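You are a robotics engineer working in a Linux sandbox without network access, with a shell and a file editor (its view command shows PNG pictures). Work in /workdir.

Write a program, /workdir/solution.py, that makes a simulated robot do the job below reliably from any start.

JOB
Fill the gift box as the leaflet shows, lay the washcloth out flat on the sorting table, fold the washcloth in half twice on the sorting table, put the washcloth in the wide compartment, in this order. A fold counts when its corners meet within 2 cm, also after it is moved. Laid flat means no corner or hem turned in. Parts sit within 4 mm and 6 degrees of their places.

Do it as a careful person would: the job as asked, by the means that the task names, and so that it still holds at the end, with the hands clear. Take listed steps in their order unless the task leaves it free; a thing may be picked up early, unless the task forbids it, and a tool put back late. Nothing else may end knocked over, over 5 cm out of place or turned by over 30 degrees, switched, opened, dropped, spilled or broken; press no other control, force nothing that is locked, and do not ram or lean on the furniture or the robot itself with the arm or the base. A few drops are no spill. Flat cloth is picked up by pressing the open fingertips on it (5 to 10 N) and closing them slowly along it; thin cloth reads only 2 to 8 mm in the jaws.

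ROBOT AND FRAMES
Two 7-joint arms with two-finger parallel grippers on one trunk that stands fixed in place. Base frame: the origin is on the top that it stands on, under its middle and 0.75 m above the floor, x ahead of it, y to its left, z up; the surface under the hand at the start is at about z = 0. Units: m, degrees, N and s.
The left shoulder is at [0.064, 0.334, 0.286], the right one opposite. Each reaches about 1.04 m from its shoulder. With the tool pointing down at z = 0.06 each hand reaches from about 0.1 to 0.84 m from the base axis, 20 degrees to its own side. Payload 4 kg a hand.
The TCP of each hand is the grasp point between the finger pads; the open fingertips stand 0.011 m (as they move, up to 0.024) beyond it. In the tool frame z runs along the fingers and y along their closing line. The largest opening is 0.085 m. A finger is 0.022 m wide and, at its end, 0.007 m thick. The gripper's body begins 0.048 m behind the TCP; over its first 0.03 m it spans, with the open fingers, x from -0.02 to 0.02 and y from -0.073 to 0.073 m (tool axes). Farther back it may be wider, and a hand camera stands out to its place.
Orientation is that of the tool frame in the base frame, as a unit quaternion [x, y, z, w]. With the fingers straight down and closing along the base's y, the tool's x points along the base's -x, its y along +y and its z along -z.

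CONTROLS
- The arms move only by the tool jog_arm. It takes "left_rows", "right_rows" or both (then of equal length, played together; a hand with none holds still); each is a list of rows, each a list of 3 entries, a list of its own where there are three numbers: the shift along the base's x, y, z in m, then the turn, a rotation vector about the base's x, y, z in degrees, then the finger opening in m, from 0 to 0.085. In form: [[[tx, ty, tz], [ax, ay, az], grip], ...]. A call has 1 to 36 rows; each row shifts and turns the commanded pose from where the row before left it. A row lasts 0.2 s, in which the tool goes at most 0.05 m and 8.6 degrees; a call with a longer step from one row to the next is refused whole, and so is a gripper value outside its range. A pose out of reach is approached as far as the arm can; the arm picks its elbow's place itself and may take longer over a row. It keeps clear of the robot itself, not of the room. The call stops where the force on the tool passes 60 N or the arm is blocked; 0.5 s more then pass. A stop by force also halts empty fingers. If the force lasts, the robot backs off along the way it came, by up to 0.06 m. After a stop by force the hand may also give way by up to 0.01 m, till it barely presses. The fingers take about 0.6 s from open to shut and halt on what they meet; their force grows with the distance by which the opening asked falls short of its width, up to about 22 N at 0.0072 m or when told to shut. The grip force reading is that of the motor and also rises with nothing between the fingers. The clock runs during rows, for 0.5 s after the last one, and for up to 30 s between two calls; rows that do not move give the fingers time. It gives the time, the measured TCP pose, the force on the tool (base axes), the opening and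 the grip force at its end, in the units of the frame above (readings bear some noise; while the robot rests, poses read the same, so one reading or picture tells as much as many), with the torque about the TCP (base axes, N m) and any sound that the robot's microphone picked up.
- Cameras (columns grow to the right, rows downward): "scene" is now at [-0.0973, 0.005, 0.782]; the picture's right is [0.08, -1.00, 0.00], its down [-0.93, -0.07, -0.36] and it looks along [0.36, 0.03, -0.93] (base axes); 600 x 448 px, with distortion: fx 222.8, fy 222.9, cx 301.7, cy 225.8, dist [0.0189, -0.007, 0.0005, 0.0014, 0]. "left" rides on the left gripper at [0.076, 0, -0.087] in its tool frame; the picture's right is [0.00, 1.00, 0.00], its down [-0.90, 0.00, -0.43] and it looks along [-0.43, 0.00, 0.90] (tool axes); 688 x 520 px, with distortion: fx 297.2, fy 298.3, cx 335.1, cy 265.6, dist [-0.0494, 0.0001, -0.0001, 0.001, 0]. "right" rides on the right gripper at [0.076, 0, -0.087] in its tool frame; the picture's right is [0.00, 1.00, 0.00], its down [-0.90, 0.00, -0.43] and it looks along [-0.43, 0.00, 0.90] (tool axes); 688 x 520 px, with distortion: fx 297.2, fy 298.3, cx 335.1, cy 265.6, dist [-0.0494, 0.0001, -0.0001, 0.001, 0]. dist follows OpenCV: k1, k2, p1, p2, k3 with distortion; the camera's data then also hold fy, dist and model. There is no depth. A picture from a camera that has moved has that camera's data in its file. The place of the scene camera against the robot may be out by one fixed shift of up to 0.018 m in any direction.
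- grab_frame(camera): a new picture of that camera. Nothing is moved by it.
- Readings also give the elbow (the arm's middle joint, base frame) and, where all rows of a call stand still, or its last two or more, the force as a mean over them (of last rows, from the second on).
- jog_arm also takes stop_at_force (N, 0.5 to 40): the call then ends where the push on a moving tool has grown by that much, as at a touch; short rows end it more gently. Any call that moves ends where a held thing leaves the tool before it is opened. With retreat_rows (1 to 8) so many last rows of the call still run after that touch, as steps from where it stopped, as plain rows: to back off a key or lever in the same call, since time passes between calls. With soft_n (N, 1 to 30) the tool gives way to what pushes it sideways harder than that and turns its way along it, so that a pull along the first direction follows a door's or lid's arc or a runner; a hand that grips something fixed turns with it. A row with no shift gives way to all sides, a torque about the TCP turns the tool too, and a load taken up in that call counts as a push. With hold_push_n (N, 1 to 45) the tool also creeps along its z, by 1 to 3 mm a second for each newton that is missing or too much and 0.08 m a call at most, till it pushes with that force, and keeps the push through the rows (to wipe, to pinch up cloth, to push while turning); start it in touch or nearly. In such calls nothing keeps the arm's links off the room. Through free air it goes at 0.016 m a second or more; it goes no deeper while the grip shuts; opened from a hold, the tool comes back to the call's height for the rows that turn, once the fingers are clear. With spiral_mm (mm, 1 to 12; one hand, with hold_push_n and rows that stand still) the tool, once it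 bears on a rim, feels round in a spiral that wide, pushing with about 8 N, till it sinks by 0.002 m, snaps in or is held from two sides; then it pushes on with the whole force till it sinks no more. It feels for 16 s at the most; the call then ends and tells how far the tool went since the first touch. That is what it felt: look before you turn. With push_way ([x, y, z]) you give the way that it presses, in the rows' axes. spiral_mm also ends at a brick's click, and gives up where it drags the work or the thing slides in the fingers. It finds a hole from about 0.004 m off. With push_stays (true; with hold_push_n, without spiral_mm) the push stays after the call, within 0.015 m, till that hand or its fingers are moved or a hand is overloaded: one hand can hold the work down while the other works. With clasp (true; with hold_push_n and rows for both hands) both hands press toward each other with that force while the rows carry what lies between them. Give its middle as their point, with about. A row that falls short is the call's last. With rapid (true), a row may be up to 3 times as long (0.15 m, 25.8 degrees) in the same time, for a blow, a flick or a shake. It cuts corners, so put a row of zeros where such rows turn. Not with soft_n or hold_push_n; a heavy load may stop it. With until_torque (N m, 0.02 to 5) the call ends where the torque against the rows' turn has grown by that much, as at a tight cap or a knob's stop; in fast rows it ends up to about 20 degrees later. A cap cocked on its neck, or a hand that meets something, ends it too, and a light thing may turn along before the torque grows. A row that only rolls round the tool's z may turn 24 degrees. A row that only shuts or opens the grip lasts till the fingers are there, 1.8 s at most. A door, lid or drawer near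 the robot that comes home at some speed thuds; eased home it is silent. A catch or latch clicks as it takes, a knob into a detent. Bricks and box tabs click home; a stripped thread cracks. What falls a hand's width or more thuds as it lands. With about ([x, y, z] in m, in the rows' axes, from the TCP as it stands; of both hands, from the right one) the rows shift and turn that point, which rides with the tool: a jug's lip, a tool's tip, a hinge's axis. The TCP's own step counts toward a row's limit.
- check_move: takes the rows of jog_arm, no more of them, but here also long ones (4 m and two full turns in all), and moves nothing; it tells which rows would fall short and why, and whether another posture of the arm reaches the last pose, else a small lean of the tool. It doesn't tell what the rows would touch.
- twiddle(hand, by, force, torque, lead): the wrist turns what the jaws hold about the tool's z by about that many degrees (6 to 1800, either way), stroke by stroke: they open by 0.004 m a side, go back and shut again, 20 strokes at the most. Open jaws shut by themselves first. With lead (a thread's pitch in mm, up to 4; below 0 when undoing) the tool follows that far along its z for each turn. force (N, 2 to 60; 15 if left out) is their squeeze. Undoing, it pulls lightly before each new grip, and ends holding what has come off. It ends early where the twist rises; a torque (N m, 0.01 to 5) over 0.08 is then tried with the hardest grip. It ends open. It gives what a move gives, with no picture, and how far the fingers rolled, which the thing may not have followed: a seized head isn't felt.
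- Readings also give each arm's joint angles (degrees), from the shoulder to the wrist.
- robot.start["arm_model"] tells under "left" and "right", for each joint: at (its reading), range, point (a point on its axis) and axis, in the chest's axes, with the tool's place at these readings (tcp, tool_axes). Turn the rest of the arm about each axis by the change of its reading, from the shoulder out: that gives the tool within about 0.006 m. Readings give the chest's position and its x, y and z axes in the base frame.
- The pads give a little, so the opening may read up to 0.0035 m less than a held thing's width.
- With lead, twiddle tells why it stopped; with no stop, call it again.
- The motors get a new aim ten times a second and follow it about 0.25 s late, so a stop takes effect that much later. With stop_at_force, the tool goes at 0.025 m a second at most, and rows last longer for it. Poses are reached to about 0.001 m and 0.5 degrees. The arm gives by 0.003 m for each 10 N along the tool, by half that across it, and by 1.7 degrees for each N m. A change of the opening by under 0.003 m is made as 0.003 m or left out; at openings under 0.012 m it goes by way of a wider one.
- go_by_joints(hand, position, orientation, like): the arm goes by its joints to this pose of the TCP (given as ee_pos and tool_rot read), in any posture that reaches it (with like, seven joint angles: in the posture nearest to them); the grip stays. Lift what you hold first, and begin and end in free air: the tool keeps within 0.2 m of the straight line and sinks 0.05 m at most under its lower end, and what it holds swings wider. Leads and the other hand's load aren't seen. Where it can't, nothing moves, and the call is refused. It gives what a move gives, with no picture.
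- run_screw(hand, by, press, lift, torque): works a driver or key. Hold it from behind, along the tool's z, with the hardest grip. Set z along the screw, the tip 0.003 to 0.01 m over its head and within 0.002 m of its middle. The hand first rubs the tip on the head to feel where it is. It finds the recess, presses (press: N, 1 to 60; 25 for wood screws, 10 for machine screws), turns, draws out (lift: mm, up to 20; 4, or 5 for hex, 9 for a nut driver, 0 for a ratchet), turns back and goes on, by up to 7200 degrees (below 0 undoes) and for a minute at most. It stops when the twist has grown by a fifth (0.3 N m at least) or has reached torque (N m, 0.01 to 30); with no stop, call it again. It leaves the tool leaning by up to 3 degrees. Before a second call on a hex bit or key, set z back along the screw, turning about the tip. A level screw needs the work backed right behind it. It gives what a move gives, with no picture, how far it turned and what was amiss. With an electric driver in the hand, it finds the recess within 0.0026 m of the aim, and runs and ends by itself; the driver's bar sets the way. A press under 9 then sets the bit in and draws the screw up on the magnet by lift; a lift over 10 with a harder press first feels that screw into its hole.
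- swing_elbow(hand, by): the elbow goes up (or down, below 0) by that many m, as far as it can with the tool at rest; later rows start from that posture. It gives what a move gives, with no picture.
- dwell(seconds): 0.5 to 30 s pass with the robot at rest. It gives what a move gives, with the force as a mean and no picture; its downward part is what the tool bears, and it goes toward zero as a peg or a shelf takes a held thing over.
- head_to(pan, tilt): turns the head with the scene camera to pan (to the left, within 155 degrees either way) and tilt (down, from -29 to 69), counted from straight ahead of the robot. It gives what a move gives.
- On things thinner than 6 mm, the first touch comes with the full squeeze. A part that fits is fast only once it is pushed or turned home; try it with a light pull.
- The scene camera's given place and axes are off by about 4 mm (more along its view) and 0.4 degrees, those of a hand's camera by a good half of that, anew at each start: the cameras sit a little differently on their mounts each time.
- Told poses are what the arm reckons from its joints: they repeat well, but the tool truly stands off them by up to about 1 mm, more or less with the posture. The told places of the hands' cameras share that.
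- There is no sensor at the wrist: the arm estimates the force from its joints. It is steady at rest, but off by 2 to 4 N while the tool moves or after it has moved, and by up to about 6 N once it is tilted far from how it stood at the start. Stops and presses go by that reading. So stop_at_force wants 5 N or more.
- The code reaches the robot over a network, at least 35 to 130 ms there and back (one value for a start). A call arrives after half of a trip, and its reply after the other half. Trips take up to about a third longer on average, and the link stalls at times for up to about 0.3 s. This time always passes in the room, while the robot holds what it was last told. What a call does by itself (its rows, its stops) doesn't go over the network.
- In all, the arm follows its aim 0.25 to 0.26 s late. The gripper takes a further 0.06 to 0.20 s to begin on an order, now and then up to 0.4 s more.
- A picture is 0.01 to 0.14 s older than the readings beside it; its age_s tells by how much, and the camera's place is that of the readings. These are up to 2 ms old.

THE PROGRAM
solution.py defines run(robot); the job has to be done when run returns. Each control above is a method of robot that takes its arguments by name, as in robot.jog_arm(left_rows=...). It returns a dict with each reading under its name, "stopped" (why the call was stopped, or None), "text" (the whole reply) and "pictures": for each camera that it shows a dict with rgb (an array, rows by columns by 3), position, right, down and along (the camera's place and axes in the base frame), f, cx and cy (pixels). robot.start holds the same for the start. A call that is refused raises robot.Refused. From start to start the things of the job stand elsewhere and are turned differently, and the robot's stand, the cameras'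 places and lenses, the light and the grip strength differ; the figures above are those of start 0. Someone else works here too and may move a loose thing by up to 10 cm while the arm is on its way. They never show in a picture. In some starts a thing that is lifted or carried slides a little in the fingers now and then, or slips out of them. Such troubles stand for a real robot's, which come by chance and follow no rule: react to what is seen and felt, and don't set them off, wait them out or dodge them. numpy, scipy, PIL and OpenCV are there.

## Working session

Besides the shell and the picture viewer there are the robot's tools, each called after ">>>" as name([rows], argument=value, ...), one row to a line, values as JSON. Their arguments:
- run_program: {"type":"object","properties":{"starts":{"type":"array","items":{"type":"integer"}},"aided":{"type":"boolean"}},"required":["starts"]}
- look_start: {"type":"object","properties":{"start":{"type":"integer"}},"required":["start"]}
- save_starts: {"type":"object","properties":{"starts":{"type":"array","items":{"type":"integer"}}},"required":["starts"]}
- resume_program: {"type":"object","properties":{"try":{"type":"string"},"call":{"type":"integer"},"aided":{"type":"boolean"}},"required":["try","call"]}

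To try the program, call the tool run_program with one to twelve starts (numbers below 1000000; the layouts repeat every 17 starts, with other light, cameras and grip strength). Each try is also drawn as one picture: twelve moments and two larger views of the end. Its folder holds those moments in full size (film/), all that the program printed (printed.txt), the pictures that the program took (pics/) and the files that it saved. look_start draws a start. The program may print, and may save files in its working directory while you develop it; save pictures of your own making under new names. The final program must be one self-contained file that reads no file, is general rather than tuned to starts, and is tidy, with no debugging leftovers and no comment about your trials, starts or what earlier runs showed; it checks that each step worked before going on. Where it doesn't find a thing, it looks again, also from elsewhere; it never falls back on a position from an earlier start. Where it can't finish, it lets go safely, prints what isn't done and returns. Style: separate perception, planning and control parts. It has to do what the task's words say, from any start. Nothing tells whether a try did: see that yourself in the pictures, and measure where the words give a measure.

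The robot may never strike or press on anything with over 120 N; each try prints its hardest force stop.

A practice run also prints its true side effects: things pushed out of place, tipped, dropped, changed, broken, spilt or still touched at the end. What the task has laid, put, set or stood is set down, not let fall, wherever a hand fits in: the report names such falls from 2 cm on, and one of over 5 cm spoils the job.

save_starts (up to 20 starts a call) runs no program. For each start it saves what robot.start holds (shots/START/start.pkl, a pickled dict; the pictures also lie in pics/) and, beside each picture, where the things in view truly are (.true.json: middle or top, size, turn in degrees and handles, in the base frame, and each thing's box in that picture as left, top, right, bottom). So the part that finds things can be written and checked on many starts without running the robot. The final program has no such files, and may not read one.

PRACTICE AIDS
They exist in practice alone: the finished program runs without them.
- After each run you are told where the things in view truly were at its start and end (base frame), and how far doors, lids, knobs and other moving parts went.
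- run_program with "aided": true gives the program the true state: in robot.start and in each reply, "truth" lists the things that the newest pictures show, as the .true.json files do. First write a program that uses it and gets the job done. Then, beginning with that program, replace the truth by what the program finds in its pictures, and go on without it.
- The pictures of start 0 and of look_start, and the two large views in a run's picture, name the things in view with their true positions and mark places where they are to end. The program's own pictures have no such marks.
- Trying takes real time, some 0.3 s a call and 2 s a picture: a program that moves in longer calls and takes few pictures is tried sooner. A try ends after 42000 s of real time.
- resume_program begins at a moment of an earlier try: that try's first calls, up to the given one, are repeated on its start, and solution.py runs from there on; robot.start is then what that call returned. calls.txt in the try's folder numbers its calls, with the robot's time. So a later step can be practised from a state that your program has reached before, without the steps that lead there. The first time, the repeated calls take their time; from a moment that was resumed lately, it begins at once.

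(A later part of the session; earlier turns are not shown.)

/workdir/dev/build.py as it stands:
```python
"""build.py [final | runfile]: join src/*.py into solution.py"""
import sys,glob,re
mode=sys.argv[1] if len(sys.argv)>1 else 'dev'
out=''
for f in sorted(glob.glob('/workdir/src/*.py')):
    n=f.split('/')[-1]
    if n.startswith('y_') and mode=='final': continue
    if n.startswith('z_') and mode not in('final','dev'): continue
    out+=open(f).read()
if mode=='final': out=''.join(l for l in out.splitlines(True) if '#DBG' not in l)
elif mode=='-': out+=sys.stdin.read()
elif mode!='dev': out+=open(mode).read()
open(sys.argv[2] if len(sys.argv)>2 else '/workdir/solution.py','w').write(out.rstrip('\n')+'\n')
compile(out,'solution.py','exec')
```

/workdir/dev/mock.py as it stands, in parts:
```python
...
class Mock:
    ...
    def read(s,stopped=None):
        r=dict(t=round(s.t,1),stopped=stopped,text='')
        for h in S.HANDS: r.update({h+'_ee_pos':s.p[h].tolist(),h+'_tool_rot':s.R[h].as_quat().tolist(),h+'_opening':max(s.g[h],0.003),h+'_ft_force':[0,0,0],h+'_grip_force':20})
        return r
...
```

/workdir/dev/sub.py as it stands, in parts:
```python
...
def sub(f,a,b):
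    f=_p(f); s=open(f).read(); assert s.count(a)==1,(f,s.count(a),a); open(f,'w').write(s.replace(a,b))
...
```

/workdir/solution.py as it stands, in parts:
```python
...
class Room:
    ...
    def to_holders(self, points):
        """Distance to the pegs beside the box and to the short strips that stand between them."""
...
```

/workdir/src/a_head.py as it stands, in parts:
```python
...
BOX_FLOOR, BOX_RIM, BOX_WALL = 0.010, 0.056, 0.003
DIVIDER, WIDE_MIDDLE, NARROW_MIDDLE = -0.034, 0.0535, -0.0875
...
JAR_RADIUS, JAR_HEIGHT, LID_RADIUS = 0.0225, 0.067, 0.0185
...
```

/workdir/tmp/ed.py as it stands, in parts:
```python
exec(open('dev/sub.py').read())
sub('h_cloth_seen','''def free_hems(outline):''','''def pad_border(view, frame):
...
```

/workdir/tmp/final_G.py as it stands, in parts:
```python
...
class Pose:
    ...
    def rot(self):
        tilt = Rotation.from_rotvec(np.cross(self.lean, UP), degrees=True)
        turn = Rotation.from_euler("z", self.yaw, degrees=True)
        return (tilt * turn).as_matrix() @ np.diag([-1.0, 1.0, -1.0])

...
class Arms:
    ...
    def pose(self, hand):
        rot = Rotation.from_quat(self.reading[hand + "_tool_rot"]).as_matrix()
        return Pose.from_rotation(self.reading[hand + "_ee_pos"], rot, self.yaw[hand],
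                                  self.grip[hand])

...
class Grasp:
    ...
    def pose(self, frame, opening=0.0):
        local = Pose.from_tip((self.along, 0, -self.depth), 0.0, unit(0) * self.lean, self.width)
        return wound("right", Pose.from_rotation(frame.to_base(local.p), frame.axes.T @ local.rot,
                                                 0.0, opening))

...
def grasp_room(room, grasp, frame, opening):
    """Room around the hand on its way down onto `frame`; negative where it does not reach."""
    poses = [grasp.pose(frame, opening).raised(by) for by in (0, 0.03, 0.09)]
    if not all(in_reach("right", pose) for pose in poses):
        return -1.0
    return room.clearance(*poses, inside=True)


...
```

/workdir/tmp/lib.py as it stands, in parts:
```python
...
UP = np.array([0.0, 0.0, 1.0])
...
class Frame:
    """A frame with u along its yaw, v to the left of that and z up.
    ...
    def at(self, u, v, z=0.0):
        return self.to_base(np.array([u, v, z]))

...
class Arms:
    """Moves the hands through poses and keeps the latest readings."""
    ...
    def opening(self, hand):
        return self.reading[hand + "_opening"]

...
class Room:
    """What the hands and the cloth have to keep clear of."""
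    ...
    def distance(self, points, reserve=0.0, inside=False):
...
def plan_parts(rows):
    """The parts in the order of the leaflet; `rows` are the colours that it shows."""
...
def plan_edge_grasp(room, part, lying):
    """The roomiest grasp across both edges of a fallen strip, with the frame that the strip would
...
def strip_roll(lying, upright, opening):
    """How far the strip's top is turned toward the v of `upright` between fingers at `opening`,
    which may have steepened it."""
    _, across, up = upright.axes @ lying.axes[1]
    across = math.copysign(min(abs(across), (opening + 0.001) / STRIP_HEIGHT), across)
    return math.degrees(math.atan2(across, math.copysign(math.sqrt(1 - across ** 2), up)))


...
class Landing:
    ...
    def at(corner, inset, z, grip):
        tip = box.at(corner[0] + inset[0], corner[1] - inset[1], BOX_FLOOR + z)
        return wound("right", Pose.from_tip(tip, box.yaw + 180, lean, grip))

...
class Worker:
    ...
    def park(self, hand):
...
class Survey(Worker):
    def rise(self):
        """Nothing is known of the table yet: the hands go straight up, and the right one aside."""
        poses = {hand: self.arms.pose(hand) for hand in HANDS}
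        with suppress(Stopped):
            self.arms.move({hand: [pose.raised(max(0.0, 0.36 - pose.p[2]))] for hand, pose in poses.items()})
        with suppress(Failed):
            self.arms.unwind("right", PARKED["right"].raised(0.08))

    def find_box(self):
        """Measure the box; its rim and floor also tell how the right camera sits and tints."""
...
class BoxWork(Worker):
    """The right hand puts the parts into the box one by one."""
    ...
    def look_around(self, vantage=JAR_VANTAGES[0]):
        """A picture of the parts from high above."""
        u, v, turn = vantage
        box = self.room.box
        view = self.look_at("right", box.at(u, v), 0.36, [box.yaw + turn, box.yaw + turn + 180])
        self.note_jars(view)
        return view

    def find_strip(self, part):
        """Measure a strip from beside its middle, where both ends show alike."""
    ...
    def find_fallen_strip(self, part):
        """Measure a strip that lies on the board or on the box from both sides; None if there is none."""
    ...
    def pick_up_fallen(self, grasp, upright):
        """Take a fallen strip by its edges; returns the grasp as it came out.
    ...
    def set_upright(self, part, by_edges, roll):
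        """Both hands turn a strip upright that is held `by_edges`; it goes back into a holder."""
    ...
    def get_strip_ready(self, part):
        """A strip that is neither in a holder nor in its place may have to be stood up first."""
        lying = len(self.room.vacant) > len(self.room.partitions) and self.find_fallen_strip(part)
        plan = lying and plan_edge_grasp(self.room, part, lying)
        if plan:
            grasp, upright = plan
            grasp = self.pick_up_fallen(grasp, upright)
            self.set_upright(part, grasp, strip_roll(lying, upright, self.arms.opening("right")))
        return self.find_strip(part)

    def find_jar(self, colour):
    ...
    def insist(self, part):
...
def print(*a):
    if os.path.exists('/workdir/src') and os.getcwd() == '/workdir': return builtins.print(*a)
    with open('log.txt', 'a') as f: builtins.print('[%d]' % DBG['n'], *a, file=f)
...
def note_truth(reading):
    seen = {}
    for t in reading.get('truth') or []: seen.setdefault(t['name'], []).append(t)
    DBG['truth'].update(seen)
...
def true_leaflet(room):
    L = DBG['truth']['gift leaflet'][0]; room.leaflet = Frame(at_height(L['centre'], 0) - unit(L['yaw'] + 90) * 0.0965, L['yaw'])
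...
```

```bash
cd /workdir && cat src/k_box_plan.py src/j_room.py
```

```text
# ======================================================================================
# Planning: the parts of the gift box
# ======================================================================================

CARRY_HEIGHT = 0.094
ASKEW = 18

# Shifts along and across the hand's plane that are tried in turn where a part does not go in.
STRIP_OFFSETS = ((0, 0), (0, 0.001), (0, -0.001))
JAR_OFFSETS = ((0, 0), (0.004, 0), (-0.004, 0), (0, 0.003), (0, -0.003))


@dataclass
class Part:
    """A strip (with a length) or a jar (with a colour), and its place in the box's frame."""
    name: str
    place: tuple
    length: float = 0.0
    colour: str = ""

    @property
    def height(self):
        return JAR_HEIGHT if self.colour else STRIP_HEIGHT

    @property
    def width(self):
        return 2 * LID_RADIUS if self.colour else STRIP_THICKNESS

    def goal(self, box):
        """The frame on its top when it is in its place."""
        u, v, turn = self.place
        return Frame(box.at(u, v, BOX_FLOOR + self.height), box.yaw + turn)


def plan_parts(rows):
    """The parts in the order of the leaflet; `rows` are the colours that it shows."""
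    inner = BOX_HALF - BOX_WALL
    u, v = (inner[0] + SLOT_OFFSET) / 2, (inner[1] + NARROW_MIDDLE) / 2 + 0.0007
    return ([Part("long strip", (0, NARROW_MIDDLE, 0), LONG_STRIP)]
            + [Part("short strip", (side * SLOT_OFFSET, NARROW_MIDDLE, 90), SHORT_STRIP)
               for side in (-1, 1)]
            + [Part(colour + " jar", (column * u, NARROW_MIDDLE + side * v, 0), colour=colour)
               for row, side in zip(rows, (1, -1)) for colour, column in zip(row, (-1, 0, 1))])


def spare_place(box):
    """The frame on the lid of a jar that waits in the wide compartment."""
    return Frame(box.at(0, WIDE_MIDDLE, BOX_FLOOR + JAR_HEIGHT), box.yaw)


@dataclass
class Grasp:
    """The right hand on a part: fingertips `along` its u and `depth` under its top, leant along u.

    The fingers come onto the part `wide` open.
    """
    along: float
    depth: float
    lean: float
    width: float
    wide: float = WIDE_OPEN

    def pose(self, frame, opening=0.0):
        local = Pose.from_tip((self.along, 0, -self.depth), 0.0, unit(0) * self.lean, self.width)
        return wound("right", Pose.from_rotation(frame.to_base(local.p), frame.axes.T @ local.rot,
                                                 0.0, opening))

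    def as_taken(self, frame, pose):
        """The grasp that a hand at `pose` has on the part at `frame`."""
        tip, way = frame.to_local(pose.opened(self.width).tip), frame.axes @ pose.rot[:, 2]
        return replace(self, along=tip[0], depth=-tip[2], lean=math.degrees(math.atan2(way[0], -way[2])))

    @property
    def loose(self):
        """The opening with which the fingers let go of the part."""
        return max(0.013, self.width + 0.005)


def grasp_room(room, grasp, frame, opening):
    """Room around the hand on its way down onto `frame`; negative where it does not reach."""
    poses = [grasp.pose(frame, opening).raised(by) for by in (0, 0.03, 0.09)]
    if not all(in_reach("right", pose) for pose in poses):
        return -1.0
    return room.clearance(*poses, inside=True)


def plan_grasp(room, part, seen, goal):
    """A grasp that fits at both ends, with the part's frames there turned to suit it."""
    turns = range(0, 360, 15 if part.colour else 180)
    alongs = (0.0,) if part.length != SHORT_STRIP else (-0.032, -0.026, -0.02, 0.02, 0.026, 0.032)
    options = []
    for lean, along, turn in itertools.product(range(-40, 41, 4), alongs, turns):
        depth = (0.024 if part.length == LONG_STRIP else 0.016) - 0.011 * abs(math.sin(math.radians(lean)))
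        grasp, end = Grasp(along, depth, lean, part.width), goal.moved((0, 0, 0), turn)
        clear = grasp_room(room, grasp, end, grasp.loose)
        if clear > 0.001:
            options.append((abs(lean) + 300 * abs(along) - 2500 * min(clear, 0.008), grasp, end))
    options.sort(key=lambda option: option[0])
    openings = (0.01 + 1.2 * part.width, 0.007 + part.width)
    for wide, (_, grasp, end) in itertools.product(openings, options[:60]):
        grasp = replace(grasp, wide=max(wide, grasp.loose))
        starts = [(min(grasp_room(room, grasp, start, grasp.wide), 0.012), start)
                  for start in (replace(seen, yaw=(end if part.colour else seen).yaw + turn)
                                for turn in turns)]
        starts.sort(key=lambda pair: 1e-5 * abs(grasp.pose(pair[1]).yaw - grasp.pose(end).yaw) - pair[0])
        for clear, start in starts:
            if clear > 0.003 and all_in_reach("right", plan_carry(grasp, part, start, end)):
                print("  grasp", part.name, grasp, "yaws %.0f %.0f" % (grasp.pose(start).yaw, grasp.pose(end).yaw), "room %.4f %.4f" % (clear, grasp_room(room, grasp, end, grasp.loose))) #DBG
                return grasp, start, end
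    raise Failed(f"no room to take the {part.name}")


def plan_carry(grasp, part, start, end):
    """Poses that lift the part, turn it upright and bring it over its place."""
    top = CARRY_HEIGHT + part.height
    first, last = grasp.pose(start), grasp.pose(end)
    turn = last.yaw - first.yaw
    over = [grasp.pose(Frame(at_height((1 - share) * start.origin + share * end.origin, top),
                             start.yaw + turned * turn))
            for share, turned in ((0.0, 0.0), (0.25, 0.5), (0.5, 1.0), (1.0, 1.0))]
    return [first.raised(0.02)] + over


def plan_rest(grasp, end):
    """The pose in which the long strip lies across a corner of the narrow compartment's rim."""
    away = math.copysign(1, end.axes[0] @ (end.origin - SHOULDER["right"]))
    return grasp.pose(end.moved((away * 0.013, -away * 0.035, BOX_RIM - BOX_FLOOR), ASKEW))


def plan_squaring(grasp, part, end):
    """A short strip is held near one end; a tap on the rim raises the other if that has sunk.

    The tap goes as deep as the arm and the pads give before the strip turns in them.
    """
    if part.length != SHORT_STRIP:
        return []
    on_rim = grasp.pose(end.moved((-math.copysign(0.007, grasp.along), 0, BOX_RIM - BOX_FLOOR)))
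    return [on_rim.raised(z) for z in (0.016, 0.008, 0.003, 0.0, -0.0018, -0.0018, -0.0018, 0.008)]


def plan_entry(grasp, part, end):
    """Poses that bring the part's foot under the rim, and poses that go on from there.

    A strip has hardly any room at its ends. The long one dips in askew and is turned straight
    above its guides; of a short one, one end is laid against its wall before the other follows.
    """
    rise = BOX_RIM - BOX_FLOOR
    if part.colour:
        return [grasp.pose(end).raised(rise + 0.004)], []
    if part.length == LONG_STRIP:
        poses = [grasp.pose(end.moved((0, 0, rise + z), turn))
                 for z, turn in ((0.004, ASKEW), (-0.0045, ASKEW), (-0.0045, 0))]
        return poses[:2], poses[2:]
    corner, pitch = np.array([-part.length / 2, 0, -part.height]), -math.degrees(0.008 / part.length)
    marks = [(0.003, 0.004, pitch), (0.003, -0.004, pitch), (-0.0008, -0.004, pitch),
             (-0.0008, -0.004, 0), (0.0, -0.0045, 0)]
    poses = [grasp.pose(end.moved(corner + [along, 0, rise + z], 0, pitch).moved(-corner))
             for along, z, pitch in marks]
    return poses[:2], poses[2:]


def plan_seats(grasp, part, end):
    """The pose in which the part stands, and others to try where it catches on the way down."""
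    seats = [grasp.pose(end.moved((along, across, 0)))
             for along, across in (JAR_OFFSETS if part.colour else STRIP_OFFSETS)]
    if part.length == SHORT_STRIP:
        seats.append(replace(grasp, lean=grasp.lean - math.copysign(3, grasp.along)).pose(end))
    return seats


def plan_hold_down(room):
    """The left hand's shut fingers on the floor of the wide compartment, clear of the right hand."""
    box = room.box
    for size, way in itertools.product(range(20, 51, 5), (-60, -45, -30)):
        pose = Pose.from_tip(box.at(0, 0.035, BOX_FLOOR), box.yaw + 270, unit(box.yaw + way) * size)
        free = room.clearance(pose.raised(0.01), inside=True) > 0
        if free and all_in_reach("left", [pose, pose.raised(0.15)]):
            return pose
    raise Failed("the left hand does not reach the box")


def plan_shove(parts, strip, swing):
    """The middle jar that a swung strip has come near to, and how far along u it pushes it square."""
    side = math.copysign(1, strip.place[0])
    jar = max((part for part in parts if part.colour and not part.place[0]),
              key=lambda part: part.place[1] * side * swing)
    return jar, side * (SLOT_OFFSET - STRIP_THICKNESS / 2 - JAR_RADIUS + SLOT_PLAY)


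def plan_rightings(room, lid):
    """Ways to stand up the jar that lies at `lid`: the grasp, the poses and the jar's new frame.

    The hand leans one way to take it and the other way to set it down. Where it cannot lean
    enough, it first lays the jar down across the arm's reach.
    """
    box = room.box
    spots = [box.at(u, v, BOARD_TOP) for u in (0.22, 0.27, 0.17) for v in (-0.05, -0.1)
             if room.distance(box.at(u, v, 0.04)) > 0.06] + [box.at(0, WIDE_MIDDLE, BOX_FLOOR)]
    standing = [Frame(spot + UP * JAR_HEIGHT, yaw) for spot in spots for yaw in range(0, 360, 30)]
    lying = [Frame(spot + UP * JAR_RADIUS, box.yaw + turn, 90 * unit(box.yaw - 90))
             .moved((0, 0, JAR_HEIGHT / 2)) for spot in spots for turn in (90, 270)]
    for (ends, lean), side in itertools.product(
            ((standing, 45), (standing, 55), (standing, 65), (lying, 75), (lying, 90)), (1, -1)):
        grasp = Grasp(side * 0.007, 0.04, side * lean, 2 * JAR_RADIUS, 0.06)
        start = replace(lid, yaw=bearing(lid.lean) + 90 - 90 * side)
        if grasp_room(room, grasp, start, grasp.wide) < 0.001:
            continue
        first = grasp.pose(start)
        for end in sorted(ends, key=lambda end: abs(grasp.pose(end).yaw - first.yaw)):
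            last = grasp.pose(end)
            turning = [first.raised(0.11).blend(last.raised(0.11), share) for share in np.linspace(0, 1, 6)]
            if (last.rot[2, 2] < -0.3 and grasp_room(room, grasp, end, grasp.wide) > 0.001
                    and all(in_reach("right", pose) for pose in turning) and room.clearance(*turning) > 0.02):
                yield grasp, [first, *turning, last.raised(0.006), last], end


def plan_edge_grasp(room, part, lying):
    """The roomiest grasp across both edges of a fallen strip, with the frame that the strip would
    have if it were rolled upright about its middle line; or None."""
    floor = BOX_FLOOR if room.over_box(lying.origin) else BOARD_TOP
    middle = Frame(lying.at(0, 0, -STRIP_THICKNESS / 2), lying.yaw,
                   unit(lying.yaw) * (unit(lying.yaw) @ lying.lean))
    _, breadth, rise = abs(middle.axes @ lying.axes[1]) * STRIP_HEIGHT
    options = []
    for lean, along, turn in itertools.product(
            range(-24, 25, 8), np.arange(0, 0.008 - part.length / 2, -0.006), (0, 180)):
        upright = middle.moved((0, 0, STRIP_HEIGHT / 2), turn)
        depth = min((STRIP_HEIGHT + rise) / 2 + 0.007, upright.at(along, 0)[2] - floor)
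        grasp = Grasp(along, depth, lean, breadth, breadth + 0.011)
        off_floor = upright.moved((0, 0, max(0.0, 0.017 - grasp.pose(upright, breadth).tip[2])))
        pose = grasp.pose(off_floor)
        hull = np.concatenate([hand_hull(grasp.wide - less) for less in (0.0, 0.007, 0.014)])
        clear = min(grasp_room(room, grasp, off_floor, grasp.wide), room.to_holders(pose.p + hull @ pose.rot.T))
        if clear > 0.0005:
            options.append((min(clear, 0.005) + 0.02 * along - 5e-5 * abs(lean), grasp, upright))
    return max(options, key=lambda option: option[0])[1:] if options else None


def strip_roll(lying, upright, opening):
    """How far the strip's top is turned toward the v of `upright` between fingers at `opening`,
    which may have steepened it."""
    _, across, up = upright.axes @ lying.axes[1]
    across = math.copysign(min(abs(across), (opening + 0.001) / STRIP_HEIGHT), across)
    return math.degrees(math.atan2(across, math.copysign(math.sqrt(1 - across ** 2), up)))


def plan_handover(room, part, grasps, roll):
    """Where the left hand takes the strip by its end and rolls it upright between the right
    hand's `grasps`: the strip's frame, and the left hand's poses before and after the roll."""
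    point = room.box.at(0, WIDE_MIDDLE, 0.165)
    for pitch, aside in itertools.product((45, 38, 52, 30), (0, 20, -20, 40)):
        way = bearing(SHOULDER["left"] - point) + aside
        strip = Frame(point, way, -pitch * unit(way))
        rolled = Pose.from_tip(strip.at(part.length / 2 - 0.018, 0, -STRIP_HEIGHT / 2), way,
                               (pitch - 90) * unit(way))
        lefts = [replace(rolled, yaw=way - roll * share) for share in (1, 0.5, 0)]
        rights = [grasp.pose(strip.moved((0, 0, back)), 0.06) for grasp in grasps for back in (0, 0.04)]
        if (all_in_reach("left", lefts) and all_in_reach("right", rights)
                and room.clearance(*lefts, *rights) > 0.015):
            return strip, lefts[0], rolled
    raise Failed("the hands do not meet over the box")


def plan_aside(pose, box, side):
    """From above a strip, a step toward the box's middle (1) or away from it (-1) to see its face."""
    across = unit(pose.yaw + 90)
    return pose.shifted(across * math.copysign(0.035, side * across @ (box.origin - pose.p)))


def plan_hover(room, lid, yaws):
    """An open hand above a jar, which its camera then sees at a slant."""
    for yaw in yaws:
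        pose = plan_pose(room, "right", lid + UP * 0.075, yaw, grips=(WIDE_OPEN,), most=10)
        if pose:
            return pose
    return plan_view(room, "right", lid, 0.18, yaws)


# ======================================================================================
# Planning: room and reach
# ======================================================================================

PARKED = {"left": Pose(np.array([0.42, 0.12, 0.38]), 150.0, np.zeros(3), WIDE_OPEN),
          "right": Pose(np.array([0.25, -0.7, 0.28]), 135.0, np.zeros(3), WIDE_OPEN)}


@lru_cache
def hand_hull(opening):
    """Points on the outside of the gripper, its camera and the wrist, in the tool frame."""
    tip, half = finger_length(opening), opening / 2
    edge = np.array([[0.011, half + 0.007, tip], [0.011, half + 0.012, tip - 0.036],
                     [0.02, half + 0.029, tip - 0.041], [0.02, 0.063 + half / 4, -0.055],
                     [0.02, 0.063 + half / 4, -0.065], [0.03, 0.045, -0.085]])
    finger = np.concatenate([np.linspace(a, b, count, endpoint=False)
                             for a, b, count in zip(edge, edge[1:], (8, 4, 4, 2, 4))] + [edge[-1:]])
    fingers = [finger * [x, y, 1] for x in (-1, -0.33, 0.33, 1) for y in (-1, 1)]
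    blocks = [list(itertools.product(*sides)) for sides in (
        ((0.064, 0.098), (-0.016, 0.016), (-0.113, -0.08)),
        ((-0.056, -0.028), (-0.02, 0.02), (-0.117, -0.08)),
        ((0.078,), (-0.046, 0, 0.046), (-0.166, -0.14)))]
    wrist = [unit(angle) * POST_RADIUS + UP * z for angle in range(0, 360, 45)
             for z in np.arange(-0.31, -0.09, 0.035)]
    return np.concatenate(fingers + blocks + [wrist])


def block_distance(points, low, high):
    beyond = np.maximum(np.subtract(low, points), np.subtract(points, high))
    return np.linalg.norm(np.maximum(beyond, 0), axis=-1) + np.minimum(beyond.max(-1), 0)


def post_distance(points, foot, radius, height):
    aside = np.linalg.norm(points[..., :2] - np.asarray(foot)[:2], axis=-1) - radius
    return np.maximum(aside, points[..., 2] - height)


class Room:
    """What the hands and the cloth have to keep clear of."""

    def __init__(self):
        self.leaflet = None
        self.box = None
        self.jars = {}
        self.partitions = []
        self.vacant = {}  # Where strips stood, by the rows of their holders.

    def move_box(self, box):
        """The jars share the board with the box."""
        self.jars = {colour: lid.carried(self.box, box) for colour, lid in self.jars.items()}
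        self.box = box

    def note_packed(self, part):
        top = part.goal(self.box)
        if part.colour:
            self.jars[part.colour] = top
        else:
            ends = [top.at(side * part.length / 2, 0) for side in (-1, 1)]
            self.partitions.append(tuple(self.box.to_local(ends)))

    def note_holder(self, strip, vacant):
        """A strip has left the place `strip` or come back to it."""
        for row in HOLDER_ROWS:
            if span(strip.origin, self.box.at(HOLDER_MIDDLE, row)) < 0.015:
                self.vacant.pop(row, None)
                if vacant:
                    self.vacant[row] = strip

    def over_box(self, point):
        return (abs(self.box.to_local(point)[:2]) < BOX_HALF).all()

    def among_jars(self, point):
        u, v, _ = self.box.to_local(point)
        return abs(u) < BOX_HALF[0] + 0.03 and -BOX_HALF[1] - 0.06 < v < DIVIDER

    @staticmethod
    def to_robot(points, reserve):
        mast = np.minimum(post_distance(points, (0, 0), POST_RADIUS, 0.06),
                          block_distance(points, (-0.1, -0.028, 0.05), (0.066, 0.028, 0.1)))
        pole = block_distance(points, (-0.12, -0.025, 0.1), (0.015, 0.025, 0.6))
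        return np.minimum.reduce([mast, pole] + [
            post_distance(points, SHOULDER[hand], POST_RADIUS, 0.33) - reserve for hand in HANDS])

    def to_leaflet(self, points):
        u, v, z = np.moveaxis(self.leaflet.to_local(points), -1, 0)
        front = (z * LEAFLET_RIDGE - v * LEAFLET_HEIGHT) / math.hypot(LEAFLET_RIDGE, LEAFLET_HEIGHT)
        faces = np.maximum.reduce([front, v - LEAFLET_DEPTH, z - LEAFLET_HEIGHT])
        side = abs(u) - LEAFLET_HALF_WIDTH
        return np.where((side > 0) & (faces > 0), np.hypot(side, faces), np.maximum(side, faces))

    def to_box(self, points):
        local = self.box.to_local(points)
        return np.minimum(
            block_distance(local, (*-BOX_HALF, -1), (*BOX_HALF, BOX_RIM)),
            block_distance(local, (*(-BOX_HALF - 0.012), -1), (*(BOX_HALF + 0.012), 0.02)))

    def to_walls(self, points):
        """Distance to the open box: its floor, its walls and the strips that are in it."""
        local = self.box.to_local(points)
        ends = [(start, end) for start, end, _ in box_walls()] + self.partitions
        return np.minimum.reduce([local[..., 2] - BOX_FLOOR] + [
            block_distance(local, np.minimum(start, end) - [0.002, 0.002, 1],
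                           np.maximum(start, end) + [0.002, 0.002, 0]) for start, end in ends])

    def to_holders(self, points):
        """Distance to the pegs beside the box and to the short strips that stand between them."""
        local = self.box.to_local(points) - [HOLDER_MIDDLE, 0, 0]
        blocks = [((side * PEG_OFFSET, row, 0), (0.005, 0.011, PEG_TOP))
                  for row in HOLDER_ROWS for side in (-1, 1)]
        blocks += [((0, row, 0), (SHORT_STRIP / 2, 0.004, HOLDER_FLOOR + STRIP_HEIGHT))
                   for row in HOLDER_ROWS if row not in self.vacant]
        return min(block_distance(local - foot, np.negative(size), size).min() for foot, size in blocks)

    def distance(self, points, reserve=0.0, inside=False):
        points = np.asarray(points)
        distances = [self.to_robot(points, reserve)]
        if self.leaflet:
            distances.append(self.to_leaflet(points))
        if self.box:
            distances.append(self.to_walls(points) if inside else self.to_box(points))
        for lid in self.jars.values():
            local = lid.to_local(points)
            distances += [np.maximum(post_distance(local, (0, 0), radius, top), -JAR_HEIGHT - local[..., 2])
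                          for radius, top in ((LID_RADIUS + 0.001, 0.0), (JAR_RADIUS, -0.016))]
        return np.minimum.reduce(distances)

    def clearance(self, *poses, inside=False):
        """Least room around the hand; the robot keeps a reserve of its own from its posts."""
        hulls = [pose.p + hand_hull(pose.grip) @ pose.rot.T for pose in poses]
        return self.distance(np.concatenate(hulls), 0.013, inside).min()


def in_reach(hand, pose):
    """Whether the arm, elbow up, can take the pose with the yaw as it is counted."""
    wrist = wrist_of(pose)
    if not 0.252 < math.dist(wrist, SHOULDER[hand]) < UPPER_ARM + FOREARM - 0.008:
        return False
    forearm = (wrist - highest_elbow(hand, pose)) / FOREARM
    bend = math.degrees(math.acos(np.clip(forearm @ pose.rot[:, 2], -1, 1)))
    return bend < 114 and 10 < pose.yaw - wrist_bearing(hand, pose) < 350


def all_in_reach(hand, poses):
    """Whether the arm can also follow the ways from pose to pose."""
    return all(in_reach(hand, a.blend(b, share))
               for a, b in zip(poses, poses[1:]) for share in np.linspace(0, 1, 7))


def leans(most, step=5):
    """Level lean vectors up to `most` degrees, the smallest first."""
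    return [np.zeros(3)] + [unit(way) * size for size in range(step, most + 1, step)
                            for way in range(0, 360, 30)]


def plan_pose(room, hand, tip, yaw, lean=(0, 0, 0), grips=(0.0,), margin=0.008, most=40):
    """The pose nearest to the wanted lean that has its fingertips at `tip`, or None."""
    for extra in leans(most):
        poses = [Pose.from_tip(tip, yaw, extra + lean, grip) for grip in grips]
        if in_reach(hand, poses[0]) and room.clearance(*poses) > margin:
            return poses[0]
    return None


def plan_view(room, hand, target, height, yaws):
    """An open hand whose camera is `height` above `target`, with it in the free part of the picture."""
    for extra in leans(30):
        for yaw in yaws:
            pose = Pose(np.zeros(3), yaw, extra, WIDE_OPEN)
            camera = pose.rot @ [CAMERA_OFFSET, 0, -CAMERA_HEIGHT]
            sight = pose.rot @ [-0.14, 0, 1]
            pose = wound(hand, pose.shifted(target - camera - sight * height))
            if in_reach(hand, pose) and room.clearance(pose) > 0.025:
                return pose
    raise Failed("no place to look from")


def plan_route(room, start, goal, lowest=0.09):
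    """Poses that lead from `start` to `goal` over whatever stands between."""
    def clear(a, b):
        return room.clearance(*(a.blend(b, share) for share in np.linspace(0, 1, 13)))

    need = min(0.025, room.clearance(start) - 0.003, room.clearance(goal) - 0.003)
    for height in np.arange(lowest, 0.4, 0.04):
        up = start.raised(max(0.0, height - start.p[2]))
        over = goal.raised(max(0.0, height - goal.p[2]))
        if clear(up, over) > need:
            break
    return [pose for pose, end in ((up, start), (over, goal)) if pose.p[2] > end.p[2]] + [goal]


def plan_detours(room, start, goal):
    """Routes that begin with a step aside, the roomiest first."""
    need = min(0.01, room.clearance(start) - 0.003)
    asides = [start.shifted(0.06 * unit(way) + UP * rise)
              for rise in (0.04, 0.0) for way in range(0, 360, 45)]
    for aside in sorted(asides, key=room.clearance, reverse=True):
        if room.clearance(start.blend(aside, 0.5), aside) > need:
            yield [aside] + plan_route(room, aside, goal)
```

```bash
cd /workdir && cat > tmp/e.py <<'EOF'
exec(open('dev/sub.py').read())
sub('o_box_job','''        lying = len(self.room.vacant) > len(self.room.partitions) and self.find_fallen_strip(part)
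        plan = lying and plan_edge_grasp(self.room, part, lying)
        if plan:
            grasp, upright = plan
            grasp = self.pick_up_fallen(grasp, upright)
            self.set_upright(part, grasp, strip_roll(lying, upright, self.arms.opening("right")))
        return self.find_strip(part)
''','''        if len(self.room.vacant) > len(self.room.partitions):
            lying = self.find_fallen_strip(part)
            self.park("right")
            plan = lying and plan_edge_grasp(self.room, part, lying)
            if plan:
                grasp, upright = plan
                grasp = self.pick_up_fallen(grasp, upright)
                self.set_upright(part, grasp, strip_roll(lying, upright, self.arms.opening("right")))
        return self.find_strip(part)
''')
sub('k_box_plan','''             if room.distance(box.at(u, v, 0.04)) > 0.06] + [box.at(0, WIDE_MIDDLE, BOX_FLOOR)]
    standing = [Frame(spot + UP * JAR_HEIGHT, yaw) for spot in spots for yaw in range(0, 360, 30)]
''','''             if room.distance(box.at(u, v, 0.04)) > 0.06]
    standing = [Frame(spot + UP * JAR_HEIGHT, yaw)
                for spot in (*spots, box.at(0, WIDE_MIDDLE, BOX_FLOOR)) for yaw in range(0, 360, 30)]
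''')
EOF
cat dev/sub.py; python3 tmp/e.py
cat > tmp/r63.py <<'EOF'
def run(robot):
    arms, room = Arms(robot), Room()
    note_truth(robot.start); true_leaflet(room)
    s, w = Survey(arms, room), BoxWork(arms, room)
    s.rise(); s.park("left"); s.find_box(); w.look_around()
    parts = plan_parts([["pink", "blue", "green"], ["orange", "yellow", "purple"]])
    for part in parts[:3]:
        w.insist(part); builtins.print("packed", part.name, arms.reading["t"], arms.reading["right_joint angles"])
EOF
cat tmp/r63.py | python3 dev/build.py -
```

```text
def _p(f): return '/workdir/src/'+f+('' if f.endswith('.py') else '.py')
def sub(f,a,b):
    f=_p(f); s=open(f).read(); assert s.count(a)==1,(f,s.count(a),a); open(f,'w').write(s.replace(a,b))
def cut(f,a,b,new=''):
    f=_p(f); s=open(f).read(); i=s.index(a); j=s.index(b,i) if b else len(s); open(f,'w').write(s[:i]+new+s[j:])
```

>>> run_program(starts=[1041], aided=true)

```text
start 1041: the program ran to its end; ended at 130 s after 76 calls; force stops 0; side effects: none; picture: runs/174_start1041/film.png
truly, at the start (base frame, m): long strip middle [0.495, -0.481, 0.028], turned -45.0 degrees; short strip middle [0.424, -0.551, 0.028], turned -45.0 degrees; short strip middle [0.46, -0.516, 0.028], turned -45.0 degrees; pink jar middle [0.383, -0.597, 0.04], turned -7.0 degrees; yellow jar middle [0.382, -0.704, 0.04], turned -57.0 degrees; green jar middle [0.33, -0.544, 0.04], turned -32.0 degrees; purple jar middle [0.255, -0.609, 0.04], turned -39.0 degrees; orange jar middle [0.436, -0.65, 0.04], turned 18.0 degrees; blue jar middle [0.329, -0.651, 0.04], turned -82.0 degrees; washcloth middle [0.009, -0.158, 0.021], its own corners [[0.045, -0.189, 0.003], [-0.006, -0.085, 0.007], [-0.056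, -0.184, 0.033], [0.035, -0.26, 0.003]], 28% lying open; sorting table top [0.292, -0.189, 0.0], turned -45.0 degrees; wide compartment top [0.295, -0.381, 0.01], turned -45.0 degrees; gift leaflet middle [0.394, -0.052, 0.133], turned -59.0 degrees; teal t-shirt middle [0.536, -0.788, 0.037], its own corners (two of the hem, then the upper outer ends) [[0.592, -0.845, 0.002], [0.532, -0.801, 0.001], [0.567, -0.688, 0.001], [0.515, -0.885, 0.001]], the middle of its top edge [0.486, -0.72, 0.005], 19% lying open; gift board middle [0.336, -0.498, 0.01], turned -45.0 degrees
truly, at the end (base frame, m): long strip middle [0.194, -0.481, 0.03], turned -45.0 degrees; short strip middle [0.174, -0.46, 0.03], turned 45.0 degrees; short strip middle [0.215, -0.502, 0.03], turned -135.0 degrees; pink jar middle [0.383, -0.597, 0.04], turned -7.0 degrees; yellow jar middle [0.382, -0.704, 0.04], turned -57.0 degrees; green jar middle [0.33, -0.544, 0.04], turned -32.0 degrees; purple jar middle [0.255, -0.609, 0.04], turned -39.0 degrees; orange jar middle [0.436, -0.65, 0.04], turned 18.0 degrees; blue jar middle [0.329, -0.651, 0.04], turned -82.0 degrees; washcloth middle [0.009, -0.158, 0.021], its own corners [[0.045, -0.189, 0.003], [-0.006, -0.085, 0.007], [-0.056, -0.184, 0.033], [0.035, -0.26, 0.003]], 28% lying open; sorting table top [0.292, -0.189, 0.0], turned -45.0 degrees; wide compartment top [0.295, -0.382, 0.01], turned -45.0 degrees; gift box middle [0.257, -0.419, 0.031], turned -45.0 degrees; gift board middle [0.336, -0.498, 0.01], turned -45.0 degrees; gift leaflet middle [0.394, -0.052, 0.133], turned -59.0 degrees
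packed long strip 66.1 [-34.1, 8.6, 6.2, 135.3, -2.1, 44.2, -3.0]
packed short strip 98.9 [-133.2, 30.3, -62.0, 130.4, 2.3, 48.3, 114.8]
packed short strip 129.8 [-127.3, 10.1, -71.0, 139.3, 9.3, 38.7, 94.4]
```

```bash
cd /workdir && python3 dev/build.py final && python3 tmp/unused.py; awk 'length>110{print FILENAME": "FNR": "length}' solution.py; grep -n "DBG\|true_part\|truth" solution.py; wc -l solution.py; python3 -m pyflakes solution.py 2>&1 | head; diff tmp/final_G.py solution.py | grep -c '^[<>]'
```

```text
unused def run 2923
long 1542 112 clear = min(grasp_room(room, grasp, off_floor, grasp.wide), room.to_ho
solution.py: 1542: 112
2934 solution.py
python3.13: No module named pyflakes
214
```

```bash
cd /workdir && cat > tmp/e.py <<'EOF'
exec(open('dev/sub.py').read())
sub('k_box_plan','''        clear = min(grasp_room(room, grasp, off_floor, grasp.wide), room.to_holders(pose.p + hull @ pose.rot.T))
''','''        clear = min(grasp_room(room, grasp, off_floor, grasp.wide),
                    room.to_holders(pose.p + hull @ pose.rot.T))
''')
EOF
python3 tmp/e.py; python3 dev/build.py final && python3 tmp/unused.py; diff tmp/final_G.py solution.py; python3 - <<'EOF'
import ast,builtins,sys
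src=open('/workdir/solution.py').read()
import importlib.util
spec=importlib.util.spec_from_file_location('s','/workdir/solution.py'); m=importlib.util.module_from_spec(spec); sys.modules['s']=m; spec.loader.exec_module(m)
import symtable
def walk(t):
    for s in t.get_symbols():
        if s.is_global() and s.is_referenced() and not hasattr(m,s.get_name()) and not hasattr(builtins,s.get_name()): print("undefined",s.get_name(),t.get_name())
    for c in t.get_children(): walk(c)
walk(symtable.symtable(src,'s','exec'))
print("ok")
EOF
```

```text
unused def run 2924
35a36
> HOLDER_MIDDLE, HOLDER_ROWS, PEG_OFFSET, PEG_TOP = 0.212, (0.026, 0.076, 0.126), 0.035, 0.021
807a809,851
> def spot_fallen_strip(view, length, centre, reach):
>     """The likeliest place near `centre`, and at its height, for a strip that lies on its face."""
>     u, z = length / 2, centre[2]
>     marks = np.array([(x, v, z, 1 if abs(v) < 0.02 else -1) for x in np.linspace(0.005 - u, u - 0.005, 16)
>                       for v in (-0.026, -0.01, 0, 0.01, 0.026)]
>                      + [(side * (u + 0.008), v, z, -3) for side in (-1, 1) for v in (-0.01, 0, 0.01)])
>     card = (np.clip(view.brown, 0.12, 0.18) - 0.12) * view.past_fingers
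>     return search(view, card, marks, centre, reach, range(-90, 90, 3), 0.002).moved((0, 0, z))
> 
> 
> def fit_fallen_strip(views, length, rough):
>     """The frame on the upper face of a strip that lies near `rough`, its v toward its top; or None.
> 
>     Its slots have to show: in the top half of the long strip, in the bottom half of a short one.
>     """
>     u, v = length / 2, STRIP_HEIGHT / 2
>     edges = Edges([border for side in (-1, 1) for border in (
>         ((0.003 - u, side * v, 0), (u - 0.003, side * v, 0), -side * unit(90)),
>         ((side * u, 0.003 - v, 0), (side * u, v - 0.003, 0), -side * unit(0)))], piece=0.008)
>     middle, sights = rough.to_base(np.outer(np.linspace(-0.8, 0.8, 30), (u, 0, 0))), []
>     for view in views:
>         unlike = view.log_rgb - np.median(view.sample(view.log_rgb, middle), axis=0)
>         unlike = 3 * abs(unlike[..., 0] - unlike[..., 1]) + abs(unlike[..., 1])
>         sights.append((view, -np.sqrt(unlike + 0.15), edges))
>     guesses = [rough.moved((0, 0, z), 0, pitch, roll) for z, pitch, roll in (
>         (-0.006, 0, 0), (0.006, 0, 0), (0, 0, -25), (0, 0, 25), (0, -22, 0), (0, 22, 0))]
>     fit = max((fit_edges(sights, guess, (0.007, 0.004, 0.002, 0.001), 0.03, (0.02, 0.02, 0.02, 5, 10, 20))
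>                for guess in guesses), key=lambda fit: fit.pieces)
> 
>     def slotted(side):
>         slots = (-SLOT_OFFSET, SLOT_OFFSET) if length == LONG_STRIP else (0,)
>         rows = [Grid(fit.frame.moved((slot, side * v / 2, 0)), (-0.006, 0.006), (-0.007, 0.007), 0.0005)
>                 for slot in slots]
>         return sum(np.ptp(view.sample(image, row.points(0.0)).mean(0))
>                    for row in rows for view, image, _ in sights)
> 
>     upper, lower = slotted(1), slotted(-1)
>     if (fit.pieces < 0.6 * len(views) * len(edges.points) or fit.frame.tilt > 50
>             or max(upper, lower) < 0.2 + 3 * min(upper, lower)):
>         return None
>     return fit.frame.moved((0, 0, 0), 180 * ((upper > lower) != (length == LONG_STRIP)))
> 
> 
1110a1155
>         self.vacant = {}  # Where strips stood, by the rows of their holders.
1124a1170,1177
>     def note_holder(self, strip, vacant):
>         """A strip has left the place `strip` or come back to it."""
>         for row in HOLDER_ROWS:
>             if span(strip.origin, self.box.at(HOLDER_MIDDLE, row)) < 0.015:
>                 self.vacant.pop(row, None)
>                 if vacant:
>                     self.vacant[row] = strip
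> 
1160a1214,1222
>     def to_holders(self, points):
>         """Distance to the pegs beside the box and to the short strips that stand between them."""
>         local = self.box.to_local(points) - [HOLDER_MIDDLE, 0, 0]
>         blocks = [((side * PEG_OFFSET, row, 0), (0.005, 0.011, PEG_TOP))
>                   for row in HOLDER_ROWS for side in (-1, 1)]
>         blocks += [((0, row, 0), (SHORT_STRIP / 2, 0.004, HOLDER_FLOOR + STRIP_HEIGHT))
>                    for row in HOLDER_ROWS if row not in self.vacant]
>         return min(block_distance(local - foot, np.negative(size), size).min() for foot, size in blocks)
> 
1442,1446c1504,1509
<     box, spots = room.box, [room.box.at(u, v) for u in (0.22, 0.27, 0.17) for v in (-0.05, -0.1)]
<     spots = [spot for spot in spots if room.distance(spot + UP * 0.04) > 0.06]
<     standing = [Frame(spot + UP * (BOARD_TOP + JAR_HEIGHT), yaw)
<                 for spot in spots for yaw in range(0, 360, 30)]
<     lying = [Frame(spot + UP * (BOARD_TOP + JAR_RADIUS), box.yaw + turn, 90 * unit(box.yaw - 90))
---
>     box = room.box
>     spots = [box.at(u, v, BOARD_TOP) for u in (0.22, 0.27, 0.17) for v in (-0.05, -0.1)
>              if room.distance(box.at(u, v, 0.04)) > 0.06]
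>     standing = [Frame(spot + UP * JAR_HEIGHT, yaw)
>                 for spot in (*spots, box.at(0, WIDE_MIDDLE, BOX_FLOOR)) for yaw in range(0, 360, 30)]
>     lying = [Frame(spot + UP * JAR_RADIUS, box.yaw + turn, 90 * unit(box.yaw - 90))
1462a1526,1573
> def plan_edge_grasp(room, part, lying):
>     """The roomiest grasp across both edges of a fallen strip, with the frame that the strip would
>     have if it were rolled upright about its middle line; or None."""
>     floor = BOX_FLOOR if room.over_box(lying.origin) else BOARD_TOP
>     middle = Frame(lying.at(0, 0, -STRIP_THICKNESS / 2), lying.yaw,
>                    unit(lying.yaw) * (unit(lying.yaw) @ lying.lean))
>     _, breadth, rise = abs(middle.axes @ lying.axes[1]) * STRIP_HEIGHT
>     options = []
>     for lean, along, turn in itertools.product(
>             range(-24, 25, 8), np.arange(0, 0.008 - part.length / 2, -0.006), (0, 180)):
>         upright = middle.moved((0, 0, STRIP_HEIGHT / 2), turn)
>         depth = min((STRIP_HEIGHT + rise) / 2 + 0.007, upright.at(along, 0)[2] - floor)
>         grasp = Grasp(along, depth, lean, breadth, breadth + 0.011)
>         off_floor = upright.moved((0, 0, max(0.0, 0.017 - grasp.pose(upright, breadth).tip[2])))
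>         pose = grasp.pose(off_floor)
>         hull = np.concatenate([hand_hull(grasp.wide - less) for less in (0.0, 0.007, 0.014)])
>         clear = min(grasp_room(room, grasp, off_floor, grasp.wide),
>                     room.to_holders(pose.p + hull @ pose.rot.T))
>         if clear > 0.0005:
>             options.append((min(clear, 0.005) + 0.02 * along - 5e-5 * abs(lean), grasp, upright))
>     return max(options, key=lambda option: option[0])[1:] if options else None
> 
> 
> def strip_roll(lying, upright, opening):
>     """How far the strip's top is turned toward the v of `upright` between fingers at `opening`,
>     which may have steepened it."""
>     _, across, up = upright.axes @ lying.axes[1]
>     across = math.copysign(min(abs(across), (opening + 0.001) / STRIP_HEIGHT), across)
>     return math.degrees(math.atan2(across, math.copysign(math.sqrt(1 - across ** 2), up)))
> 
> 
> def plan_handover(room, part, grasps, roll):
>     """Where the left hand takes the strip by its end and rolls it upright between the right
>     hand's `grasps`: the strip's frame, and the left hand's poses before and after the roll."""
>     point = room.box.at(0, WIDE_MIDDLE, 0.165)
>     for pitch, aside in itertools.product((45, 38, 52, 30), (0, 20, -20, 40)):
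>         way = bearing(SHOULDER["left"] - point) + aside
>         strip = Frame(point, way, -pitch * unit(way))
>         rolled = Pose.from_tip(strip.at(part.length / 2 - 0.018, 0, -STRIP_HEIGHT / 2), way,
>                                (pitch - 90) * unit(way))
>         lefts = [replace(rolled, yaw=way - roll * share) for share in (1, 0.5, 0)]
>         rights = [grasp.pose(strip.moved((0, 0, back)), 0.06) for grasp in grasps for back in (0, 0.04)]
>         if (all_in_reach("left", lefts) and all_in_reach("right", rights)
>                 and room.clearance(*lefts, *rights) > 0.015):
>             return strip, lefts[0], rolled
>     raise Failed("the hands do not meet over the box")
> 
> 
2001a2113
>     FALLEN_VANTAGES = ((0.15, 0.03, 270), (0.0, -0.04, 90), (0.2, 0.1, 90))
2041a2154,2228
>     def find_fallen_strip(self, part):
>         """Measure a strip that lies on the board or on the box from both sides; None if there is none."""
>         for vantage in self.FALLEN_VANTAGES:
>             view = self.look_around(vantage)
>             rough = spot_fallen_strip(view, part.length, self.room.box.at(0.12, 0.03, 0.025), 0.22)
>             views = [self.look_at("right", rough.at(0, side * 0.012), 0.18,
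>                                   [rough.yaw - side * 90, rough.yaw + side * 90]) for side in (1, -1)]
>             for view, z in itertools.product(views, (0.016, 0.038, 0.056)):
>                 near = spot_fallen_strip(view, part.length, at_height(rough.origin, z), 0.03)
>                 lying = fit_fallen_strip(views, part.length, near)
>                 if lying:
>                     return lying
>         return None
> 
>     def pick_up_fallen(self, grasp, upright):
>         """Take a fallen strip by its edges; returns the grasp as it came out.
> 
>         Nothing of another width is lifted: it might be a holder or a wall of the box.
>         """
>         arms, pose = self.arms, grasp.pose(upright, grasp.wide)
>         way = pose.rot[:, 2]
>         self.travel("right", pose.shifted(-0.03 * way).raised(0.05))
>         arms.creep("right", [pose.shifted(-0.03 * way), pose.shifted(0.003 * way)], force=7.0)
>         if arms.pose("right").p[2] - pose.p[2] > 0.007:
>             raise Failed("something is in the fingers' way")
>         arms.set_grip("right", 0.0)
>         if not 0.7 * STRIP_HEIGHT < arms.opening("right") < STRIP_HEIGHT + 0.0015:
>             raise Failed("it is not in the fingers")
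>         grasp = grasp.as_taken(upright, arms.pose("right"))
>         arms.go("right", *(arms.pose("right").raised(z) for z in (0.01, 0.12)), step=0.02)
>         if not arms.grips_something("right"):
>             raise Failed("it is not in the fingers")
>         return grasp
> 
>     def take_over(self, hand, pose, opening):
>         """One hand comes onto the strip at `pose`, then the other lets go and draws back."""
>         arms, other = self.arms, OTHER[hand]
>         arms.go(hand, pose.opened(opening).shifted(-0.035 * pose.rot[:, 2]), pose.opened(opening), step=0.02)
>         with suppress(Stopped):
>             arms.set_grip(hand, 0.0)
>         if not arms.grips_something(hand):
>             raise Failed("it is not in the fingers")
>         loose = arms.pose(other).opened(arms.opening(other) + 0.02)
>         arms.go(other, loose, loose.shifted(-0.035 * loose.rot[:, 2]), step=0.02)
> 
>     def set_upright(self, part, by_edges, roll):
>         """Both hands turn a strip upright that is held `by_edges`; it goes back into a holder."""
>         arms = self.arms
>         grasp = Grasp(0.0 if part.length == LONG_STRIP else -0.015, 0.018, 0.0, part.width)
>         strip, taking, rolled = plan_handover(self.room, part, (by_edges, grasp), roll)
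>         try:
>             arms.go("right", by_edges.pose(strip), step=0.03)
>             self.travel("left", taking.opened(0.04).shifted(-0.09 * taking.rot[:, 2]))
>             self.take_over("left", taking, 0.04)
>             arms.go("left", rolled)
>             self.take_over("right", grasp.pose(strip), 0.03)
>         finally:
>             self.park("left")
>         arms.go("right", grasp.pose(Frame(strip.origin, strip.yaw)))
>         self.check_held(part)
>         holder = self.room.vacant[max(self.room.vacant)]
>         self.hand_back(part, grasp, replace(holder, yaw=strip.yaw + wrap(holder.yaw - strip.yaw, 180)))
> 
>     def get_strip_ready(self, part):
>         """A strip that is neither in a holder nor in its place may have to be stood up first."""
>         if len(self.room.vacant) > len(self.room.partitions):
>             lying = self.find_fallen_strip(part)
>             self.park("right")
>             plan = lying and plan_edge_grasp(self.room, part, lying)
>             if plan:
>                 grasp, upright = plan
>                 grasp = self.pick_up_fallen(grasp, upright)
>                 self.set_upright(part, grasp, strip_roll(lying, upright, self.arms.opening("right")))
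>         return self.find_strip(part)
> 
2058c2245
<             if lid is None or lid.tilt > 35:
---
>             if lid is None or lid.tilt > 25:
2217a2405
>             self.feel_into_holder(grasp, start)
2220a2409,2419
>     def feel_into_holder(self, grasp, holder):
>         """Where the strip has come down on the holder's pegs, try a little to either side."""
>         arms = self.arms
>         for across in (0.0015, -0.0015, 0.003, -0.003, 0.0):
>             seat = grasp.pose(holder.moved((0, across, 0)))
>             above = arms.pose("right").p[2] - seat.p[2]
>             if above < 0.007:
>                 return self.room.note_holder(holder, vacant=False)
>             arms.go("right", arms.pose("right").raised(0.016), seat.raised(above + 0.016))
>             arms.probe({"right": seat}, force=7.0)
> 
2237c2436
<         seen = self.get_jar_ready(part) if part.colour else self.find_strip(part)
---
>         seen = self.get_jar_ready(part) if part.colour else self.get_strip_ready(part)
2239a2439,2440
>         if part.length:
>             self.room.note_holder(start, vacant=True)
undefined start top
undefined end top
undefined normal top
undefined side top
undefined angle top
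undefined a top
undefined b top
undefined radius top
undefined depth top
ok
```

```bash
cd /workdir && cp solution.py tmp/final_H.py && rm -rf tmp/src_H && cp -r src tmp/src_H
```

```text
(no output)
```

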